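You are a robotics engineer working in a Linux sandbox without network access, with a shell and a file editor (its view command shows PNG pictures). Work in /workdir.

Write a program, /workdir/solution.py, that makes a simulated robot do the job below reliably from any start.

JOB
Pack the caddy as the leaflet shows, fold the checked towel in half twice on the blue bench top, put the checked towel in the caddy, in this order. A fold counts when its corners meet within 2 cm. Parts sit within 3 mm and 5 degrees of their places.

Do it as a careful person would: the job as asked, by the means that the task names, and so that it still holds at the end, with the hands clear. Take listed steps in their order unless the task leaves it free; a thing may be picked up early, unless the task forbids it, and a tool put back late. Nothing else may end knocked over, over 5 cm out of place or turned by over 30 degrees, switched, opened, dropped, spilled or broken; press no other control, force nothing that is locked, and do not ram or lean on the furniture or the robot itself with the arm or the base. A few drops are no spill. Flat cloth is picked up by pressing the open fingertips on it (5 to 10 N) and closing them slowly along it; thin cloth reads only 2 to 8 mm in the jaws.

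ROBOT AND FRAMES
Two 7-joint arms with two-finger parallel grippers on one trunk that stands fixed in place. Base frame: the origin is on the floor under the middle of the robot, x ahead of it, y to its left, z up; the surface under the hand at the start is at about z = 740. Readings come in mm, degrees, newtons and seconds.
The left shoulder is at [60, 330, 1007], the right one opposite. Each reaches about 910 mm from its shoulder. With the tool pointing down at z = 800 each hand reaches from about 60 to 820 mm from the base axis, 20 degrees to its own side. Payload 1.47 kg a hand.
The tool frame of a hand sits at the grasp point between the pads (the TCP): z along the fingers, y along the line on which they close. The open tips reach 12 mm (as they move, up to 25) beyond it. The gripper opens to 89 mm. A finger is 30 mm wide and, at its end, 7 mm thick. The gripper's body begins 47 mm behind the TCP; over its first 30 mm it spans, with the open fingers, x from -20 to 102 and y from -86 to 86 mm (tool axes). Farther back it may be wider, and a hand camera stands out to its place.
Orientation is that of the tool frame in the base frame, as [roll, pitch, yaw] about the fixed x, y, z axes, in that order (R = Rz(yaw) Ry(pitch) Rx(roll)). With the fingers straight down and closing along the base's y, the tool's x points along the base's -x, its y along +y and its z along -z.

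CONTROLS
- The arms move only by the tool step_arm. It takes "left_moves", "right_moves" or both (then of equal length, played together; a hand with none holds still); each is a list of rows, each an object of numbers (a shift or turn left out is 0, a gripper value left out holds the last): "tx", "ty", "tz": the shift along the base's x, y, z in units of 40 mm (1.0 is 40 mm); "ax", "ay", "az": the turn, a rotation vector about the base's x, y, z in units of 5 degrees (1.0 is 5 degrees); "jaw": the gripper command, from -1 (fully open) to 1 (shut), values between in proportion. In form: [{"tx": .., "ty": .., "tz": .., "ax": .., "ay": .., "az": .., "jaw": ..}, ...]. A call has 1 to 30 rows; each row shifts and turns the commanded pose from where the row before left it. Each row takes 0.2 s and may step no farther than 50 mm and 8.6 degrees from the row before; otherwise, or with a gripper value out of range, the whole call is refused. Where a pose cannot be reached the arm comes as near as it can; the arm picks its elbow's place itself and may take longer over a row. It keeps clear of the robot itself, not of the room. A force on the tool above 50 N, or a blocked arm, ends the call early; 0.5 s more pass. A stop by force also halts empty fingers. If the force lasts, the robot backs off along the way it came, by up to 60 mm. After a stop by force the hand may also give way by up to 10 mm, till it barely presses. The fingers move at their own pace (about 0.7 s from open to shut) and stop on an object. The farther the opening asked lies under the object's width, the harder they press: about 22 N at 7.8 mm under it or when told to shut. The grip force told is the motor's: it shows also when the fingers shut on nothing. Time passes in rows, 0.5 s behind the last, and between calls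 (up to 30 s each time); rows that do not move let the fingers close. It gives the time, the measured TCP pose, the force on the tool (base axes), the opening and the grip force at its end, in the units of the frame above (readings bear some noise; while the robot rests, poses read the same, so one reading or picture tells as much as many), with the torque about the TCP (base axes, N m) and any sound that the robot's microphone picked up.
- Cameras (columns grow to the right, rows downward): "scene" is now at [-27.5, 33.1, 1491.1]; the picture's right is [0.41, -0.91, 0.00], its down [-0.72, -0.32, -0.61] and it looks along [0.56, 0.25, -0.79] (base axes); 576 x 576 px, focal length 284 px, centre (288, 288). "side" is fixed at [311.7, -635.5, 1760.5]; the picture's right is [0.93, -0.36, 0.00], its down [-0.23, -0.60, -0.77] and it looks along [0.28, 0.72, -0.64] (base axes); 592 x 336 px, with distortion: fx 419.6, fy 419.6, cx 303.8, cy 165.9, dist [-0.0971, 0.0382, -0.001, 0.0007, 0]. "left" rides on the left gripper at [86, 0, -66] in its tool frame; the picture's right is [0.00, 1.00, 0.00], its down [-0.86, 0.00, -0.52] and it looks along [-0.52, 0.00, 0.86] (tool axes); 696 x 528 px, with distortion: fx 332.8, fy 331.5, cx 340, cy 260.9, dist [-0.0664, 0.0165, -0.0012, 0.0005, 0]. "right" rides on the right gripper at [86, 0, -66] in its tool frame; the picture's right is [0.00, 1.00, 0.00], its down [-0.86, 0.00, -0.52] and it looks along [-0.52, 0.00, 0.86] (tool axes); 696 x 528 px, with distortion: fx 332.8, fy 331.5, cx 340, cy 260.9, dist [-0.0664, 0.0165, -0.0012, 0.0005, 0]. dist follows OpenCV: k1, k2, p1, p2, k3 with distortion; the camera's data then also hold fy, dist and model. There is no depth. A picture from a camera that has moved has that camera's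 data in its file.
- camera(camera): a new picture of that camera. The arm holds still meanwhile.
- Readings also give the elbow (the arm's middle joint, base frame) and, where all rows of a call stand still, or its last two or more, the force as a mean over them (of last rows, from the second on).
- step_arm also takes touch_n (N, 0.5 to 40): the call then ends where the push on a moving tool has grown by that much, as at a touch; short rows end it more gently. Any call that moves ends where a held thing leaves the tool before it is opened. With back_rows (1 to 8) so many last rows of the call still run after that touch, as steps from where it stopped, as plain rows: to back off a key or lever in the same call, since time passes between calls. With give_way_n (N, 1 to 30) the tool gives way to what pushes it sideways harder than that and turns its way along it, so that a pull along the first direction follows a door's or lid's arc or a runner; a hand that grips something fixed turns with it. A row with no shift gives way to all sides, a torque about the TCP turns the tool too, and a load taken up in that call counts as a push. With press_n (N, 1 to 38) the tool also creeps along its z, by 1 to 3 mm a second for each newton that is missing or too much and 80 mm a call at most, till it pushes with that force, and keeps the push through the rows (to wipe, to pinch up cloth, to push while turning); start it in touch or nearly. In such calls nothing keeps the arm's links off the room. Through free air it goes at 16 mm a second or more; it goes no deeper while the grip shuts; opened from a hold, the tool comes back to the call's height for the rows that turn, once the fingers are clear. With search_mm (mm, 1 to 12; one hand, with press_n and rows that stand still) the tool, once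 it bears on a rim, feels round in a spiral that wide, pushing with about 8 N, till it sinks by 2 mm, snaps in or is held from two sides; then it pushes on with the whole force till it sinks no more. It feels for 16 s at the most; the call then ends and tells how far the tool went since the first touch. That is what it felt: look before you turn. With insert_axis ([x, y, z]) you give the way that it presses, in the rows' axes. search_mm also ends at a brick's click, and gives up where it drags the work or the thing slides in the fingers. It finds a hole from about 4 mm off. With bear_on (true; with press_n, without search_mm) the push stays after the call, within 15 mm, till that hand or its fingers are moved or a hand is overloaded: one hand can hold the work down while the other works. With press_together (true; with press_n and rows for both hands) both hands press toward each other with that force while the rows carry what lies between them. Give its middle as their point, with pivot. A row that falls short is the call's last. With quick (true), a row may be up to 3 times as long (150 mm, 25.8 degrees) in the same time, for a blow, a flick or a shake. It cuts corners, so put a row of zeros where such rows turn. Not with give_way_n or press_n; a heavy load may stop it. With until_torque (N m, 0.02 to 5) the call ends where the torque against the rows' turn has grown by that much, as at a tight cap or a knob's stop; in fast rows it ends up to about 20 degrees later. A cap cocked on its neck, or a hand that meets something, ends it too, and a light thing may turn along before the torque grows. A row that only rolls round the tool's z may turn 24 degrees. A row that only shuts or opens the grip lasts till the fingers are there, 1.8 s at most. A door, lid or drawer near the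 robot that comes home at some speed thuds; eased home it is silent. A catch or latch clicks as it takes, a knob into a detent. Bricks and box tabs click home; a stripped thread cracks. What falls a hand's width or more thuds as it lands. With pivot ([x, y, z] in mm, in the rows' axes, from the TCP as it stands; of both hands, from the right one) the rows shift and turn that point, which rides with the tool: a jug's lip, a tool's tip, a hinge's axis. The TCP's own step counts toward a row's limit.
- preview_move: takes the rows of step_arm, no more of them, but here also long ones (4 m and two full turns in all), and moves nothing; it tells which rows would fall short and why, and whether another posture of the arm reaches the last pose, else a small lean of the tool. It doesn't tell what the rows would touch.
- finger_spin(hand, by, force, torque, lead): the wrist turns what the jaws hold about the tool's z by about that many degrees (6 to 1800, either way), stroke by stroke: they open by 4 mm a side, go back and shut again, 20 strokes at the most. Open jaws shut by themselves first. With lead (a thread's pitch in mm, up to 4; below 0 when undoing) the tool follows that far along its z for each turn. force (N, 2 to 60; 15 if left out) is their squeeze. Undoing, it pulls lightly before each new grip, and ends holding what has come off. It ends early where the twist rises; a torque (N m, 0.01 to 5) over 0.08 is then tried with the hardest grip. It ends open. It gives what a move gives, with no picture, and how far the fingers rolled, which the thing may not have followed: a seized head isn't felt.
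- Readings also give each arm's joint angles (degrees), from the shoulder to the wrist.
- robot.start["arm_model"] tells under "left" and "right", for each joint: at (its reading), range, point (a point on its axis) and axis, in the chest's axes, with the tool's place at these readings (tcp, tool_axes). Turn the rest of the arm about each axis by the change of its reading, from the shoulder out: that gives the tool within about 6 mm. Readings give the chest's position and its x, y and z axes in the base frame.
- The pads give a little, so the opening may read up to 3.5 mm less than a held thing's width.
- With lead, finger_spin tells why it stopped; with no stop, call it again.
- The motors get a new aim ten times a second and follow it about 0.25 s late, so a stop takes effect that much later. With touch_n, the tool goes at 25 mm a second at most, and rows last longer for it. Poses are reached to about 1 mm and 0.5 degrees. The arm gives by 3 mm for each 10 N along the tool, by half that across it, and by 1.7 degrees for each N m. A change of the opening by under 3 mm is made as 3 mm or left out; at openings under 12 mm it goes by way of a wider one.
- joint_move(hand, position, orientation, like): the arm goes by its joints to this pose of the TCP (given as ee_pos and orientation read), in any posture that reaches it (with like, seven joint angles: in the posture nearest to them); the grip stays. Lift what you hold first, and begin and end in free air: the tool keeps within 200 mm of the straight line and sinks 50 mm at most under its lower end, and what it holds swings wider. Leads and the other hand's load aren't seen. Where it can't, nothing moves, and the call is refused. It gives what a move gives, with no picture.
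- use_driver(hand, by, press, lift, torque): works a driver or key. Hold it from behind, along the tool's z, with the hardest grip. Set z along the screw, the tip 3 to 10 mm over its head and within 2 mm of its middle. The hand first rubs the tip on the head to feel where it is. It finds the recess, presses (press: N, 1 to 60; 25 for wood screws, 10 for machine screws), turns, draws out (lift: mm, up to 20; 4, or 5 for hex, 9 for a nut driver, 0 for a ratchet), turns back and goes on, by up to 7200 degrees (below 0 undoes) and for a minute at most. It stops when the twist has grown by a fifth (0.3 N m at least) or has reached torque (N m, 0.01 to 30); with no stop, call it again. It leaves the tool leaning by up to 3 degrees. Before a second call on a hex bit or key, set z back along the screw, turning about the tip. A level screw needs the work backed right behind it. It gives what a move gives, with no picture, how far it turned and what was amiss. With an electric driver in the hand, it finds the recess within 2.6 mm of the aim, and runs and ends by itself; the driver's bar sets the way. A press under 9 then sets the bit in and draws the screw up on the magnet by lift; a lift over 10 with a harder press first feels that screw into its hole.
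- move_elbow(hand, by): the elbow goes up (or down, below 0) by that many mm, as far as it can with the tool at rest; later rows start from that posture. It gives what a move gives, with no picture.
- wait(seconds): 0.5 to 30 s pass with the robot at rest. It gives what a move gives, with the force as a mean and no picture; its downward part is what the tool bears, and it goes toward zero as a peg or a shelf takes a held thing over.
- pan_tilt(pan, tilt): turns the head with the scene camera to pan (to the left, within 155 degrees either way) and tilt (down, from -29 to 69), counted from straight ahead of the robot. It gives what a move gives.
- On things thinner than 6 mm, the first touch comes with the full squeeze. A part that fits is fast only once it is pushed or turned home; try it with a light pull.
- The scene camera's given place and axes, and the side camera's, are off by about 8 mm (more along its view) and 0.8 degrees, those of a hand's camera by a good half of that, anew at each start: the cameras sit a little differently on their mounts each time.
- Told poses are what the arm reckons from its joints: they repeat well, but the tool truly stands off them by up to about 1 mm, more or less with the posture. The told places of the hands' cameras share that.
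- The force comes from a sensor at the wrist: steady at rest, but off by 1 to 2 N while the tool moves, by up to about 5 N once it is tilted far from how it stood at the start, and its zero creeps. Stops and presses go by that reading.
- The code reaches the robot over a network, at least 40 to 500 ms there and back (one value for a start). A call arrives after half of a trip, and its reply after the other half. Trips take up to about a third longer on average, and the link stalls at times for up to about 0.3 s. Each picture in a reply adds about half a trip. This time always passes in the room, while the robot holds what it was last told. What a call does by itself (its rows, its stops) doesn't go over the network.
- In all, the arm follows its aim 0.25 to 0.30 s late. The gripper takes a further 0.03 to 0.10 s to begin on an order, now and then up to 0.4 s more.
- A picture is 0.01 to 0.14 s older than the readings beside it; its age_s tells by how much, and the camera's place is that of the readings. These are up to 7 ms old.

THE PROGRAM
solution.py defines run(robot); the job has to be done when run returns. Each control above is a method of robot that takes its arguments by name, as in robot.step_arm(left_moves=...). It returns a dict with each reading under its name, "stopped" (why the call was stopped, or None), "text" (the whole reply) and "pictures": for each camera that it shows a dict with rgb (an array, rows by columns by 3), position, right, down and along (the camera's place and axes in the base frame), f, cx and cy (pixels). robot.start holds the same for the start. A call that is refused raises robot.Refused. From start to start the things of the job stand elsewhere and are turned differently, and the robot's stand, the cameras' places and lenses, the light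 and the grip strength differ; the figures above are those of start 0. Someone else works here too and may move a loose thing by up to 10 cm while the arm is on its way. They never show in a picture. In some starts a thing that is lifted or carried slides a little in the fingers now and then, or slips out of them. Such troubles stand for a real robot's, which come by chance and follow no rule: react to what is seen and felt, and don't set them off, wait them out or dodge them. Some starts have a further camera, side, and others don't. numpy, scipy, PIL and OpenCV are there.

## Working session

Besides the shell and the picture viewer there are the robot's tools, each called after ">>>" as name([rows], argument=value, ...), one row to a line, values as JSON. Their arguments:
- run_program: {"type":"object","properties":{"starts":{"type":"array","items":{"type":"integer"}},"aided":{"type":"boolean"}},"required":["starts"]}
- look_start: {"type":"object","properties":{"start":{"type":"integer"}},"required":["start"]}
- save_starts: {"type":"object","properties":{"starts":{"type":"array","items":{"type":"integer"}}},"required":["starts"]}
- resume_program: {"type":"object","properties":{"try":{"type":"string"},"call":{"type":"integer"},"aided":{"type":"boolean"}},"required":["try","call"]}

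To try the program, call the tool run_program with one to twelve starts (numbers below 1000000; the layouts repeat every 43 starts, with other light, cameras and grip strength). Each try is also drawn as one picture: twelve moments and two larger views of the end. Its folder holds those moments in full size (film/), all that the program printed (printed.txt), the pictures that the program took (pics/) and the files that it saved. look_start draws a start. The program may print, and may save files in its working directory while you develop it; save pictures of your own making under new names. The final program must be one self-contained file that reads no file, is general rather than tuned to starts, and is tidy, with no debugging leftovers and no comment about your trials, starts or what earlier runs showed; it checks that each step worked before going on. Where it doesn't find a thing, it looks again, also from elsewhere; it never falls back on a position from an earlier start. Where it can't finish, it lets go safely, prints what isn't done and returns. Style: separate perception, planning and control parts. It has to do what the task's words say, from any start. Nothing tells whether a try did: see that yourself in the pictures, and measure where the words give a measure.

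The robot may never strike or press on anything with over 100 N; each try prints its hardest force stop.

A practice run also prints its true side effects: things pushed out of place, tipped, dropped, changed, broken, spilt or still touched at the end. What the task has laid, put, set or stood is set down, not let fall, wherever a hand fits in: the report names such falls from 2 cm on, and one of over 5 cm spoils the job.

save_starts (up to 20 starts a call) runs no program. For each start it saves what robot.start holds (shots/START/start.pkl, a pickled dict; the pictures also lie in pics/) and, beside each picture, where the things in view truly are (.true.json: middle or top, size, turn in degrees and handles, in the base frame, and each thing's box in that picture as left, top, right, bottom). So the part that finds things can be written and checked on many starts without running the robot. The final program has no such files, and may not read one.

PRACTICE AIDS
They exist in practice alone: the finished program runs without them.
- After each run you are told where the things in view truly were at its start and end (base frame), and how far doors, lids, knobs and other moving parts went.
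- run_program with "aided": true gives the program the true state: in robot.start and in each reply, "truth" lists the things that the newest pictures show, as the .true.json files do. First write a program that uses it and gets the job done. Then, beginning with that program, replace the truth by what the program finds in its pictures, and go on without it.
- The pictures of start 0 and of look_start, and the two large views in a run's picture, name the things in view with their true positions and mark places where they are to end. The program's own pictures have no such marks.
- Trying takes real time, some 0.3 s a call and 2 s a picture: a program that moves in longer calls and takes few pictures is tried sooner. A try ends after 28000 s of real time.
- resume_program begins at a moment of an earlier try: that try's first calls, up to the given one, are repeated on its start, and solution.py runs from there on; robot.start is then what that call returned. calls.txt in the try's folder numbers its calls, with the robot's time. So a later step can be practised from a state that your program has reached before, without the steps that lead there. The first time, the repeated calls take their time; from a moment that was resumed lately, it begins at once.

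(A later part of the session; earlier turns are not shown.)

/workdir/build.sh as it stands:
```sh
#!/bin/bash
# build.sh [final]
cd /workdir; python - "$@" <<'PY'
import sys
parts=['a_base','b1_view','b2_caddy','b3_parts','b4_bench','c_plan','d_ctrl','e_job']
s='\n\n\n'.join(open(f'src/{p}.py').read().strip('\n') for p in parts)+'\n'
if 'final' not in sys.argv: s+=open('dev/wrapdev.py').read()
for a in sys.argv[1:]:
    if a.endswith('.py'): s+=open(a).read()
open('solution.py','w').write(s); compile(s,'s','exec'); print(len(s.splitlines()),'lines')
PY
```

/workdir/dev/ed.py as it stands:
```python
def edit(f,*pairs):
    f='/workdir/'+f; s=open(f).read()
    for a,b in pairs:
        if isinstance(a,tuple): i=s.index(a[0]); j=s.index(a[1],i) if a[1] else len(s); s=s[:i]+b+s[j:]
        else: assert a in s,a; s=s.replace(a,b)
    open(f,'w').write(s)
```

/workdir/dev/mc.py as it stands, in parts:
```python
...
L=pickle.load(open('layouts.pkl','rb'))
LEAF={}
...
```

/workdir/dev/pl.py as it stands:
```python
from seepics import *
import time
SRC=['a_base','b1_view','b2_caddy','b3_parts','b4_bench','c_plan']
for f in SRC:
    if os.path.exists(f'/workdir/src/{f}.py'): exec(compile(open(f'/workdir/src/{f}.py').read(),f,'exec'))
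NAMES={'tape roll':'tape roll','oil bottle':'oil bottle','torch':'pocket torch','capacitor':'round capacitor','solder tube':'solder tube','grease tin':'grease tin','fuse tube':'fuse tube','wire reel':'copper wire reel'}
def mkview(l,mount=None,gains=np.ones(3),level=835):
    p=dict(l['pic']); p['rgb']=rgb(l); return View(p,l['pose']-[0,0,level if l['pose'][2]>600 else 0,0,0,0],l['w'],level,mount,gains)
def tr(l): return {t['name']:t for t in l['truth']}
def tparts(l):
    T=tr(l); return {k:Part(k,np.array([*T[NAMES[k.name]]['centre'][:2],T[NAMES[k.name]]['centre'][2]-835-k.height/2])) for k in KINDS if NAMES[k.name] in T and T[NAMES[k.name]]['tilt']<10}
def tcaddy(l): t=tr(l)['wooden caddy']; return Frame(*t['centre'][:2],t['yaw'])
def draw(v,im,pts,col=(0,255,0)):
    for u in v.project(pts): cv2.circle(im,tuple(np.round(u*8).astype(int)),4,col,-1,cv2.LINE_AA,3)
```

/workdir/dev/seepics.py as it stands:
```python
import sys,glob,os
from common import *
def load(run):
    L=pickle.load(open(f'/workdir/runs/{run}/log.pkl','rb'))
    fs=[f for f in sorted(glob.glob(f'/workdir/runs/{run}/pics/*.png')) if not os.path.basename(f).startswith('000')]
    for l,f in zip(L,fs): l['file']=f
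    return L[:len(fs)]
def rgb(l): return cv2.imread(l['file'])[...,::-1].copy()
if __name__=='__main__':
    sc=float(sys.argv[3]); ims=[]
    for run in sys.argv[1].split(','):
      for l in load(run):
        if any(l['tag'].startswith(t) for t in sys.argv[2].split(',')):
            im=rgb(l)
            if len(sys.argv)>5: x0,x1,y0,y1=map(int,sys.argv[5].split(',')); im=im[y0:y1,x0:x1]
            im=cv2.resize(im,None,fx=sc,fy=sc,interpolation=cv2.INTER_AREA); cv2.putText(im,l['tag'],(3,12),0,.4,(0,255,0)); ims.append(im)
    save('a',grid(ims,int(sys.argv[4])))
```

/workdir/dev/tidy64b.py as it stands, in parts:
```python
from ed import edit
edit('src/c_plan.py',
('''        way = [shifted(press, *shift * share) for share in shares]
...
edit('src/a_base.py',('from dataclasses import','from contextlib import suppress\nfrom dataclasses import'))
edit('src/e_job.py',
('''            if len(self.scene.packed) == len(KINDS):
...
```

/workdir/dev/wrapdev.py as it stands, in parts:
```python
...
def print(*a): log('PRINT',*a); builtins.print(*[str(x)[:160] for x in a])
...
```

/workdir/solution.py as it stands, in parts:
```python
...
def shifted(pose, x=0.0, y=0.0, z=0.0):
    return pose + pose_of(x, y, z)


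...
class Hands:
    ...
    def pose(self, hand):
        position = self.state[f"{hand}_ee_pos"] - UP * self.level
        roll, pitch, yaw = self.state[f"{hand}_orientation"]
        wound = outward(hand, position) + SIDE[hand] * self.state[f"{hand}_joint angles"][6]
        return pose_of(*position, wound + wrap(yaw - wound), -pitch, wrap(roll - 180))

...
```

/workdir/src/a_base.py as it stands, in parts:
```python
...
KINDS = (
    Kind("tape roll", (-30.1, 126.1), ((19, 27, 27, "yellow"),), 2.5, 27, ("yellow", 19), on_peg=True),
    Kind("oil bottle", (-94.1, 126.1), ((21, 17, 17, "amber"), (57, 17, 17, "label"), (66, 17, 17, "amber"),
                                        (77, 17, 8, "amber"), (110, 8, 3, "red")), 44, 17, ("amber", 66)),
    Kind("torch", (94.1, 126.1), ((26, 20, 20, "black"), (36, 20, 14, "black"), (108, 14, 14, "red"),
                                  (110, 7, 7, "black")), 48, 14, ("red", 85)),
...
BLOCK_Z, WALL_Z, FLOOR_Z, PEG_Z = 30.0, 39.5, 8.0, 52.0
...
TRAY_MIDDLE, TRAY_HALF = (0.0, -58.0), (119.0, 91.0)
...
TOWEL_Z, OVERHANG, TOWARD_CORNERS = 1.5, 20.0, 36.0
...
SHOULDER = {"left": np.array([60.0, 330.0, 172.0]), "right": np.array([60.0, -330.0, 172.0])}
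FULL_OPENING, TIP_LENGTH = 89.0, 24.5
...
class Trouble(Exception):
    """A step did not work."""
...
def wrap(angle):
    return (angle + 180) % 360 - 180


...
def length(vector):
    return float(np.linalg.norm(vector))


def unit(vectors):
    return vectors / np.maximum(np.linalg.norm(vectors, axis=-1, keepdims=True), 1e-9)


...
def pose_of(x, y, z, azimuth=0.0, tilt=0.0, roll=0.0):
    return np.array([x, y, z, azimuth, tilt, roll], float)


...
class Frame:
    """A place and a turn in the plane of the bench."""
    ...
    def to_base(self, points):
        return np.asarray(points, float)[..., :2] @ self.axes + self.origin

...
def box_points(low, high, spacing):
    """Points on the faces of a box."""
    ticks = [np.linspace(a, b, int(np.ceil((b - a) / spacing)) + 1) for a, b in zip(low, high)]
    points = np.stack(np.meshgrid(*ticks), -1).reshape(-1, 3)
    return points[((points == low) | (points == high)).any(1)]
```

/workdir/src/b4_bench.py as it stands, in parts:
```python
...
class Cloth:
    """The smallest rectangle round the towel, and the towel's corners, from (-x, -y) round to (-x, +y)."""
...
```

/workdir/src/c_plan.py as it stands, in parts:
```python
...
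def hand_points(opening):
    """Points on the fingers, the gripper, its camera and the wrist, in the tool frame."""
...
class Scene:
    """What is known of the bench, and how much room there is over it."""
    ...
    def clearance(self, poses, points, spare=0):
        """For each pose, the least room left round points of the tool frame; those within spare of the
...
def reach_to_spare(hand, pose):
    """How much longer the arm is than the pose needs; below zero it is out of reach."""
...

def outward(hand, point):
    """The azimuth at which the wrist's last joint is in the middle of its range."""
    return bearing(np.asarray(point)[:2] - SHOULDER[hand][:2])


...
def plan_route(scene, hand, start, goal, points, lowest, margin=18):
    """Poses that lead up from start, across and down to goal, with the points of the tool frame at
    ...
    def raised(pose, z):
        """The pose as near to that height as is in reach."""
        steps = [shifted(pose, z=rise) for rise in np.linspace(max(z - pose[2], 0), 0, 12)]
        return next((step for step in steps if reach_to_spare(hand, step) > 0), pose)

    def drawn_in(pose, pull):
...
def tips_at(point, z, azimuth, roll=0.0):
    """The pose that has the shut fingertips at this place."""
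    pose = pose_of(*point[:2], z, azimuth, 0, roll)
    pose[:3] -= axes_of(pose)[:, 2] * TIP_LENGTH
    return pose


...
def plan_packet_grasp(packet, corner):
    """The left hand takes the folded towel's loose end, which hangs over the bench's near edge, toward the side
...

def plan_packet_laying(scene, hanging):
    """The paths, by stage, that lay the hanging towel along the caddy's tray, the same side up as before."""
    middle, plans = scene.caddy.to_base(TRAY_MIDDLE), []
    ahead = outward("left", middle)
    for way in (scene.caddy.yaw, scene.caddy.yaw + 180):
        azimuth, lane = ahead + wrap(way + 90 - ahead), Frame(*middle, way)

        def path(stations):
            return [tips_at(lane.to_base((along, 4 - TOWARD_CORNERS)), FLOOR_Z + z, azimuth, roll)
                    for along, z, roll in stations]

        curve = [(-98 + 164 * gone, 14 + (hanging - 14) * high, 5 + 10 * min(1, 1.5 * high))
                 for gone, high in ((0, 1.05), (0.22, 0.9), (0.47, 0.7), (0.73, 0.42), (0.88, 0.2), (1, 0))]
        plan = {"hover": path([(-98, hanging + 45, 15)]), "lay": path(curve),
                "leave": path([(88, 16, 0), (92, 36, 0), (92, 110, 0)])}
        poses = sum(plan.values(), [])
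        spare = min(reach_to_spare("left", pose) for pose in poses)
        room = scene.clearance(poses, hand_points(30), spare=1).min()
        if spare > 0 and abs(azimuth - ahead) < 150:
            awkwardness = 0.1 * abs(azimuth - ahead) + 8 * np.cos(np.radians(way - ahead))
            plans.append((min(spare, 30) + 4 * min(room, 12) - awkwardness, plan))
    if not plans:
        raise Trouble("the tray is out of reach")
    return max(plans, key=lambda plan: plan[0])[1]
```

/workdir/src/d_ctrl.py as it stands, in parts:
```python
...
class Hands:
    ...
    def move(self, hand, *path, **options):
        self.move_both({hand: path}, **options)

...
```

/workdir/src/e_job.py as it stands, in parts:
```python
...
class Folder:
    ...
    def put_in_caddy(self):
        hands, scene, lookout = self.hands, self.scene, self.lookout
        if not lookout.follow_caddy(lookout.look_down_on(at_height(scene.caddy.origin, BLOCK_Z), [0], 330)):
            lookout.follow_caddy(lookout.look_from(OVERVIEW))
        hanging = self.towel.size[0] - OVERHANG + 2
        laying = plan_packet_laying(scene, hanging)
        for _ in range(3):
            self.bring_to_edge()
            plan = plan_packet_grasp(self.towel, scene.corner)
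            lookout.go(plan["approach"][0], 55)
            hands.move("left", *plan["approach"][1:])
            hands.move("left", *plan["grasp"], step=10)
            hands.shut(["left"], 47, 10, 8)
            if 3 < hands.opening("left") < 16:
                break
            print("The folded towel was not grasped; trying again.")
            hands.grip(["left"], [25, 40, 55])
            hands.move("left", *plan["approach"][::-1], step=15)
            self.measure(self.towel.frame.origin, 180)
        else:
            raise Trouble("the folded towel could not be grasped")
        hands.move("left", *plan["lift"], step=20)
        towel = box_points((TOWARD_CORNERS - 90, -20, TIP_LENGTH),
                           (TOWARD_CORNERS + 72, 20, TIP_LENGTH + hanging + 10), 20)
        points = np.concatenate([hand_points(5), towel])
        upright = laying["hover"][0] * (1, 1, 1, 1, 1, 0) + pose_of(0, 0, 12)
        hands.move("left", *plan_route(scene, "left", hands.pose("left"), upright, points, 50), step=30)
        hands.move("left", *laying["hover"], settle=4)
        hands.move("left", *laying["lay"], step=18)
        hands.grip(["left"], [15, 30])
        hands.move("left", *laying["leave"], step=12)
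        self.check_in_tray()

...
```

```bash
cd /workdir/dev; sed -n 1,14p mc.py; ls ../runs/065_start2011/pics | head -8; cat ../runs/065_start2011/pics/$(ls ../runs/065_start2011/pics | grep json | sed -n 5p)
```

```text
from pl import *
import re,sys,collections
from multiprocessing import Pool
L=pickle.load(open('layouts.pkl','rb'))
LEAF={}
for f in glob.glob('/workdir/runs/*/log.txt'):
    m=re.search(r'find_leaflet \([\d.]+ F\(([^)]*)\)',open(f).read())
    if m: LEAF[int(f.split('/')[-2].split('start')[1])%43]=Frame(*eval(m[1]))
def dense(part):
    ac=unit(np.cross(part.axis,[.6,.8,.01])); ring=heading(np.arange(0,360,30)).T@[ac,np.cross(part.axis,ac)]
    return np.concatenate([part.foot+part.axis*(b+(t-b)*s)+ring*(l+(u-l)*s) for b,t,l,u,_ in part.kind.sections for s in np.linspace(0,1,2+int((t-b)/8))])
def case(seed):
    r=np.random.default_rng(seed); k=r.choice(sorted(LEAF)); t,corner=L[k]; n=r.integers(8)
    s=Scene(corner=corner,caddy=Frame(*t['caddy']),leaflet=LEAF[k],towel=Cloth.around(t['towel'],0),packed=list(KINDS[:n]),
000_left.json
000_left.png
000_right.json
000_right.png
000_scene.json
000_scene.png
000_side.json
000_side.png
{"position": [429.1, 633.7, 1284.6], "right": [0.4233, -0.906, -0.001], "down": [-0.9027, -0.4217, -0.0855], "along": [0.077, 0.0371, -0.9963], "f": 332.8, "cx": 340.0, "cy": 260.9, "fy": 331.5, "dist": [-0.0664, 0.0165, -0.0012, 0.0005, 0], "model": "radial", "age_s": 0.039}
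```

```bash
cd /workdir/dev; cat > t_towelplan.py <<'EOF'
from mc import *
def carry_points(hanging):
    towel = box_points((TOWARD_CORNERS - 90, -20, TIP_LENGTH), (TOWARD_CORNERS + 72, 20, TIP_LENGTH + hanging + 10), 20)
    return np.concatenate([hand_points(5), towel])
def attempt(s,hanging):
    packet=Cloth(Frame(s.corner[0]-20+90,max(60,s.corner[1]+105),180),np.array([180.,140.]),None)
    start=plan_packet_grasp(packet,s.corner)['lift'][-1]
    try: laying=plan_packet_laying(s,hanging)
    except Trouble: return 'L'
    upright = laying["hover"][0] * (1, 1, 1, 1, 1, 0) + pose_of(0, 0, 12)
    try: plan_route(s,'left',start,upright,carry_points(hanging),50)
    except Trouble: return 'R'
    return '.'
def trial(k):
    t,corner=L[k]; c=Frame(*t['caddy']); r=np.random.default_rng(k); out=''
    for i in range(24):
        a=0 if i==0 else 4 if i<8 else 20
        cc=Frame(c.x+r.uniform(-a,a),c.y+r.uniform(-a,a),c.yaw+r.uniform(-a,a)/5)
        out+=attempt(Scene(corner=corner,caddy=cc,leaflet=LEAF.get(k),packed=list(KINDS)),r.uniform(158,170))
    return k,t['caddy'],out
if __name__=='__main__':
    print(len(LEAF),LEAF.get(33))
    with Pool(3) as P:
        for x in P.map(trial,sorted(L)):
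            if set(x[2])!={'.'}: print(*x)
    t,corner=L[33]; s=Scene(corner=corner,caddy=Frame(*t['caddy']),leaflet=LEAF.get(33),packed=list(KINDS))
    for h in (160,164,168):
        p=plan_packet_laying(s,h); up=p["hover"][0] * (1, 1, 1, 1, 1, 0) + pose_of(0, 0, 12)
        print(h,up.round(),'spare upright',reach_to_spare('left',up),'hover',reach_to_spare('left',p['hover'][0]),'clear',s.clearance([up],carry_points(h)))
EOF
./py t_towelplan.py
```

```text
40 None
1 (390.0, 712.0, -152.0) ........R.RR..R..R.R....
10 (483.0, 602.0, 179.0) ...RRR..R.R..RRRRR......
28 (450.0, 768.0, 16.0) RRRRRRRRRRRRRRRRRRRRRRRR
31 (477.0, 626.0, -169.0) RRRRRRRR.R.R..RRR.R...R.
33 (496.0, 670.0, 76.0) RRRRRRRRRRRR.RRRRRR.R.R.
160 [543. 753. 249. -14.   0.   0.] spare upright -12.105482809808791 hover 48.98708613397923 clear [21.49411453]
164 [543. 753. 253. -14.   0.   0.] spare upright -14.100055169365078 hover 47.03360056874385 clear [21.49411453]
168 [543. 753. 257. -14.   0.   0.] spare upright -16.11295036336469 hover 45.05970509283645 clear [21.49411453]
```

```bash
cd /workdir/dev; cat > fix66.py <<'EOF'
from ed import edit
edit('src/c_plan.py',
(('def plan_packet_laying(scene, hanging):',None),
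'''def plan_packet_laying(scene, start, hanging):
    """The paths, by stage, that carry the hanging towel from the pose start to the caddy and lay it along the tray,
    the same side up as before. The hand stays as near to upright on its way as its reach allows."""
    middle, plans = scene.caddy.to_base(TRAY_MIDDLE), []
    ahead = outward("left", middle)
    for way, steeper in product((scene.caddy.yaw, scene.caddy.yaw + 180), (0, 8, 16)):
        azimuth, lane = ahead + wrap(way + 90 - ahead), Frame(*middle, way)

        def path(stations):
            return [tips_at(lane.to_base((along, 4 - TOWARD_CORNERS)), FLOOR_Z + z, azimuth, roll)
                    for along, z, roll in stations]

        curve = [(-98 + 164 * gone, 14 + (hanging - 14) * high, 5 + 10 * min(1, 1.5 * high))
                 for gone, high in ((0, 1.05), (0.22, 0.9), (0.47, 0.7), (0.73, 0.42), (0.88, 0.2), (1, 0))]
        overs = path([(-98, hanging + 57, roll) for roll in range(0, 16, 3)])
        plan = {"carry": [next((pose for pose in overs if reach_to_spare("left", pose) > 5), overs[-1])],
                "hover": path([(-98, hanging + 45, 15)]),
                "lay": path(curve),
                "leave": path([(88, 16, 0), (92, 36, 0), (92, 110, 0)])}
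        poses = plan["hover"] + plan["lay"] + plan["leave"]
        spare = min(reach_to_spare("left", pose) for pose in poses)
        room = scene.clearance(poses, hand_points(30), spare=1).min()
        if spare > 0 and abs(azimuth - ahead) < 150:
            awkwardness = 0.1 * abs(azimuth - ahead) + 8 * np.cos(np.radians(way - ahead))
            plans.append((min(spare, 30) + 4 * min(room, 12) - awkwardness, plan))
    towel = box_points((TOWARD_CORNERS - 90, -20, TIP_LENGTH), (TOWARD_CORNERS + 72, 20, TIP_LENGTH + hanging + 10), 20)
    points = np.concatenate([hand_points(5), towel])
    for _, plan in sorted(plans, key=lambda item: -item[0]):
        with suppress(Trouble):
            return dict(plan, carry=plan_route(scene, "left", start, plan["carry"][0], points, 50))
    raise Trouble("the tray is out of reach")
'''.replace('for way, steeper in product((scene.caddy.yaw, scene.caddy.yaw + 180), (0, 8, 16)):','for way in (scene.caddy.yaw, scene.caddy.yaw + 180):')))
edit('src/e_job.py',
('''        hanging = self.towel.size[0] - OVERHANG + 2
        laying = plan_packet_laying(scene, hanging)
''','''        hanging = self.towel.size[0] - OVERHANG + 2
'''),
('''            plan = plan_packet_grasp(self.towel, scene.corner)
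''','''            plan = plan_packet_grasp(self.towel, scene.corner)
            laying = plan_packet_laying(scene, plan["lift"][-1], hanging)
'''),
(('''        towel = box_points((TOWARD_CORNERS - 90''','''        hands.move("left", *laying["hover"]'''),
'''        hands.move("left", *laying["carry"], step=30)
'''))
EOF
./py fix66.py; cat > t_towelplan.py <<'EOF'
from mc import *
def plan(s,hanging,dy=0):
    packet=Cloth(Frame(s.corner[0]-20+90,max(60,s.corner[1]+105)+dy,180),np.array([180.,140.]),None)
    return plan_packet_laying(s,plan_packet_grasp(packet,s.corner)['lift'][-1],hanging)
def attempt(s,hanging,dy):
    try: p=plan(s,hanging,dy)
    except Trouble: return 'X'
    return '.' if p['carry'][-1][5]==0 else str(int(p['carry'][-1][5]//3))
def trial(k):
    t,corner=L[k]; c=Frame(*t['caddy']); r=np.random.default_rng(k); out=''
    for i in range(50):
        a=0 if i==0 else 4 if i<8 else 25 if i<30 else 70
        cc=Frame(c.x+r.uniform(-a,a),c.y+r.uniform(-a,a),c.yaw+r.uniform(-a,a)/5)
        out+=' '*(i in(8,30))+attempt(Scene(corner=corner,caddy=cc,leaflet=LEAF.get(k),packed=list(KINDS)),r.uniform(158,170),r.uniform(-15,15))
    return k,t['caddy'],out
if __name__=='__main__':
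    print('no leaflet for',[k for k in L if k not in LEAF])
    with Pool(3) as P:
        for x in P.map(trial,sorted(L)):
            if set(x[2])!={'.',' '}: print('%2d %-24s %s'%x)
EOF
./py t_towelplan.py; grep -n "def put_in_caddy" -A36 ../src/e_job.py
```

```text
no leaflet for [31, 32, 33]
 0 (438.0, 597.0, -180.0)   ........ ..........1........... .....21......1......
 1 (390.0, 712.0, -152.0)   11111111 2131...1111.11..2.12.1 4.4.1.3.4..43.41.4..
 2 (444.0, 643.0, -17.0)    ........ ...................... ...1................
 3 (382.0, 620.0, 80.0)     ........ ...................... .1..................
 4 (476.0, 703.0, -179.0)   ........ ............4.....X... X.X4X4...4XX.3.XX4..
 5 (405.0, 749.0, 14.0)     ........ ...1.1.21.2.1..211..1. 1..112......22.2..1.
 6 (363.0, 689.0, 19.0)     ........ ...................... .............2.....1
 7 (384.0, 682.0, 72.0)     ........ ...................... ......2...1.........
 8 (517.0, 629.0, -90.0)    ........ ...................... ..........1.........
10 (483.0, 602.0, 179.0)    11222111 321222.2..3222.1313312 ...2.121..142.......
11 (392.0, 657.0, -154.0)   ........ ...................... .....2.1......2.....
19 (492.0, 613.0, -112.0)   ........ ...................... ..2.....2...........
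20 (445.0, 662.0, 101.0)    ........ ...................... .....1...13322......
21 (435.0, 689.0, -105.0)   ........ ...................... .......3............
27 (424.0, 685.0, -11.0)    ........ ...................... ..............1.....
28 (450.0, 768.0, 16.0)     33333334 3555533433434324324431 .4XX42X.15X1X2433515
29 (432.0, 685.0, 80.0)     ........ ...2........111..1.... ....2115...2.......5
30 (424.0, 663.0, 2.0)      ........ ...................... .1..................
31 (477.0, 626.0, -169.0)   22212222 122233311311131322234. 3232212.324...43.32.
33 (496.0, 670.0, 76.0)     22232233 431132222341.234323133 4.335522...4.X3354.3
35 (393.0, 738.0, 98.0)     ........ 1...2...1...1.....12.. .33..5.5115.55515..5
36 (394.0, 704.0, -104.0)   ........ ...................... ........1...........
554:    def put_in_caddy(self):
555-        hands, scene, lookout = self.hands, self.scene, self.lookout
556-        if not lookout.follow_caddy(lookout.look_down_on(at_height(scene.caddy.origin, BLOCK_Z), [0], 330)):
557-            lookout.follow_caddy(lookout.look_from(OVERVIEW))
558-        hanging = self.towel.size[0] - OVERHANG + 2
559-        for _ in range(3):
560-            self.bring_to_edge()
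561-            plan = plan_packet_grasp(self.towel, scene.corner)
562-            laying = plan_packet_laying(scene, plan["lift"][-1], hanging)
563-            lookout.go(plan["approach"][0], 55)
564-            hands.move("left", *plan["approach"][1:])
565-            hands.move("left", *plan["grasp"], step=10)
566-            hands.shut(["left"], 47, 10, 8)
567-            if 3 < hands.opening("left") < 16:
568-                break
569-            print("The folded towel was not grasped; trying again.")
570-            hands.grip(["left"], [25, 40, 55])
571-            hands.move("left", *plan["approach"][::-1], step=15)
572-            self.measure(self.towel.frame.origin, 180)
573-        else:
574-            raise Trouble("the folded towel could not be grasped")
575-        hands.move("left", *plan["lift"], step=20)
576-        hands.move("left", *laying["carry"], step=30)
577-        hands.move("left", *laying["hover"], settle=4)
578-        hands.move("left", *laying["lay"], step=18)
579-        hands.grip(["left"], [15, 30])
580-        hands.move("left", *laying["leave"], step=12)
581-        self.check_in_tray()
582-
583-    def check_in_tray(self):
584-        caddy = self.scene.caddy
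585-        packet = self.measure(caddy.to_base(TRAY_MIDDLE), caddy.yaw, FLOOR_Z + 5)
586-        if np.any(np.abs(caddy.to_local(packet.corners) - TRAY_MIDDLE) > np.add(TRAY_HALF, 6)):
587-            raise Trouble("the towel is not wholly in the tray")
588-        self.check_fold(packet.size, self.flat_size[::-1] / 2, (20, 22))
589-
590-
```

```bash
cd /workdir/dev; cat > t_l4.py <<'EOF'
from t_towelplan import *
for k in (4,28,33):
    t,corner=L[k]; c=Frame(*t['caddy'])
    for d in (0,15,25,40):
        w=unit(c.origin-SHOULDER['left'][:2])*d; cc=Frame(c.x+w[0],c.y+w[1],c.yaw); s=Scene(corner=corner,caddy=cc,leaflet=LEAF.get(k),packed=list(KINDS))
        try:
            p=plan(s,164); print(k,d,'az',round(p['lay'][0][3]-outward('left',p['lay'][0])),{n:[round(reach_to_spare('left',q)) for q in v] for n,v in p.items()})
        except Trouble as e: print(k,d,e)
EOF
./py t_l4.py
cat > t_cadmove.py <<'EOF'
from pl import *
import re
out=[]
for d in sorted(glob.glob('/workdir/runs/0[3-6]*_start*')):
    try: log=load(d.split('/')[-1])
    except Exception: continue
    C=[tcaddy(l).origin for l in log if l.get('truth') and 'wooden caddy' in tr(l)]
    if len(C)>3: out.append((round(max(length(c-C[0]) for c in C)),d.split('/')[-1]))
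print(len(out),sorted(out)[::-1][:12])
EOF
timeout 500 ./py t_cadmove.py
```

```text
4 0 az 40 {'carry': [121, 121, 35, 35, 97], 'hover': [62], 'lay': [82, 69, 54, 50, 54, 57], 'leave': [59, 52, 29]}
4 15 az 40 {'carry': [121, 121, 24, 24, 85], 'hover': [49], 'lay': [69, 56, 40, 36, 39, 43], 'leave': [45, 37, 15]}
4 25 az 41 {'carry': [121, 121, 17, 17, 77], 'hover': [41], 'lay': [60, 47, 30, 27, 30, 33], 'leave': [35, 27, 6]}
4 40 the tray is out of reach
28 0 az -116 {'carry': [198, 198, 10, 10, 10], 'hover': [42], 'lay': [59, 97, 141, 174, 191, 203], 'leave': [200, 197, 167]}
28 15 az -116 {'carry': [198, 198, 10, 10, 10], 'hover': [29], 'lay': [46, 83, 127, 160, 177, 188], 'leave': [185, 182, 154]}
28 25 az -116 {'carry': [198, 198, 14, 14, 14], 'hover': [20], 'lay': [37, 74, 118, 151, 167, 179], 'leave': [175, 173, 145]}
28 40 az -116 {'carry': [198, 198, 1, 1, 1], 'hover': [7], 'lay': [23, 61, 104, 137, 153, 164], 'leave': [161, 159, 132]}
33 0 az -55 {'carry': [170, 170, 17, 17, 17], 'hover': [47], 'lay': [65, 99, 139, 170, 185, 196], 'leave': [193, 190, 161]}
33 15 az -55 {'carry': [170, 170, 16, 16, 16], 'hover': [34], 'lay': [51, 86, 126, 156, 171, 182], 'leave': [179, 176, 148]}
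33 25 az -55 {'carry': [170, 170, 7, 7, 7], 'hover': [25], 'lay': [42, 77, 116, 147, 162, 173], 'leave': [170, 167, 139]}
33 40 az -55 {'carry': [170, 170, 6, 6, 6], 'hover': [12], 'lay': [28, 63, 103, 133, 147, 158], 'leave': [155, 152, 126]}
96 [(523, '049_start0'), (502, '057_start102'), (312, '059_start112'), (14, '062_start135'), (14, '056_start89'), (11, '063_start155'), (11, '060_start116'), (9, '057_start105'), (8, '062_start136'), (7, '063_start148'), (7, '062_start141'), (6, '061_start130')]
```

```bash
cd /workdir/dev; cat > fix66b.py <<'EOF'
from ed import edit
edit('src/c_plan.py',
('''def outward(hand, point):''','''def first_in_reach(hand, poses, spare=0):
    """The first of the poses that is in reach, or else the last."""
    return next((pose for pose in poses if reach_to_spare(hand, pose) > spare), poses[-1])


def outward(hand, point):'''),
('''        steps = [shifted(pose, z=rise) for rise in np.linspace(max(z - pose[2], 0), 0, 12)]
        return next((step for step in steps if reach_to_spare(hand, step) > 0), pose)
''','''        return first_in_reach(hand, [shifted(pose, z=rise) for rise in np.linspace(max(z - pose[2], 0), 0, 12)])
'''),
('''        overs = path([(-98, hanging + 57, roll) for roll in range(0, 16, 3)])
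        plan = {"carry": [next((pose for pose in overs if reach_to_spare("left", pose) > 5), overs[-1])],
''','''        arrival = first_in_reach("left", path([(-98, hanging + 57, roll) for roll in range(0, 16, 3)]), 5)
        departure = first_in_reach("left", path([(92, z, 0) for z in (110, 90, 70, 50)]), 5)
        plan = {"carry": [arrival],
'''),
('''path([(88, 16, 0), (92, 36, 0), (92, 110, 0)])}''','''path([(88, 16, 0), (92, 36, 0)]) + [departure]}'''))
EOF
./py fix66b.py; ./py t_towelplan.py | grep -E "X|^ ?(4|28|31|33) "; cd ..; ./build.sh final; awk 'length>120' solution.py | wc -l; python -c "import solution"; python -c "print([3010+k for k in (33,31,32,28,1,10,4,5,29,34,36,42)], 3010%43)"
```

```text
 4 (476.0, 703.0, -179.0)   ........ ............4......... ...4.4...4X..3.XX4..
28 (450.0, 768.0, 16.0)     33333334 3555533433434324324431 .4XX42X.15X1.2433515
31 (477.0, 626.0, -169.0)   22212222 122233311311131322234. 3232212.324...43.32.
33 (496.0, 670.0, 76.0)     22232233 431132222341.234323133 4.335522...4.X3354.3
2065 lines
0
[3043, 3041, 3042, 3038, 3011, 3020, 3014, 3015, 3039, 3044, 3046, 3052] 0
```

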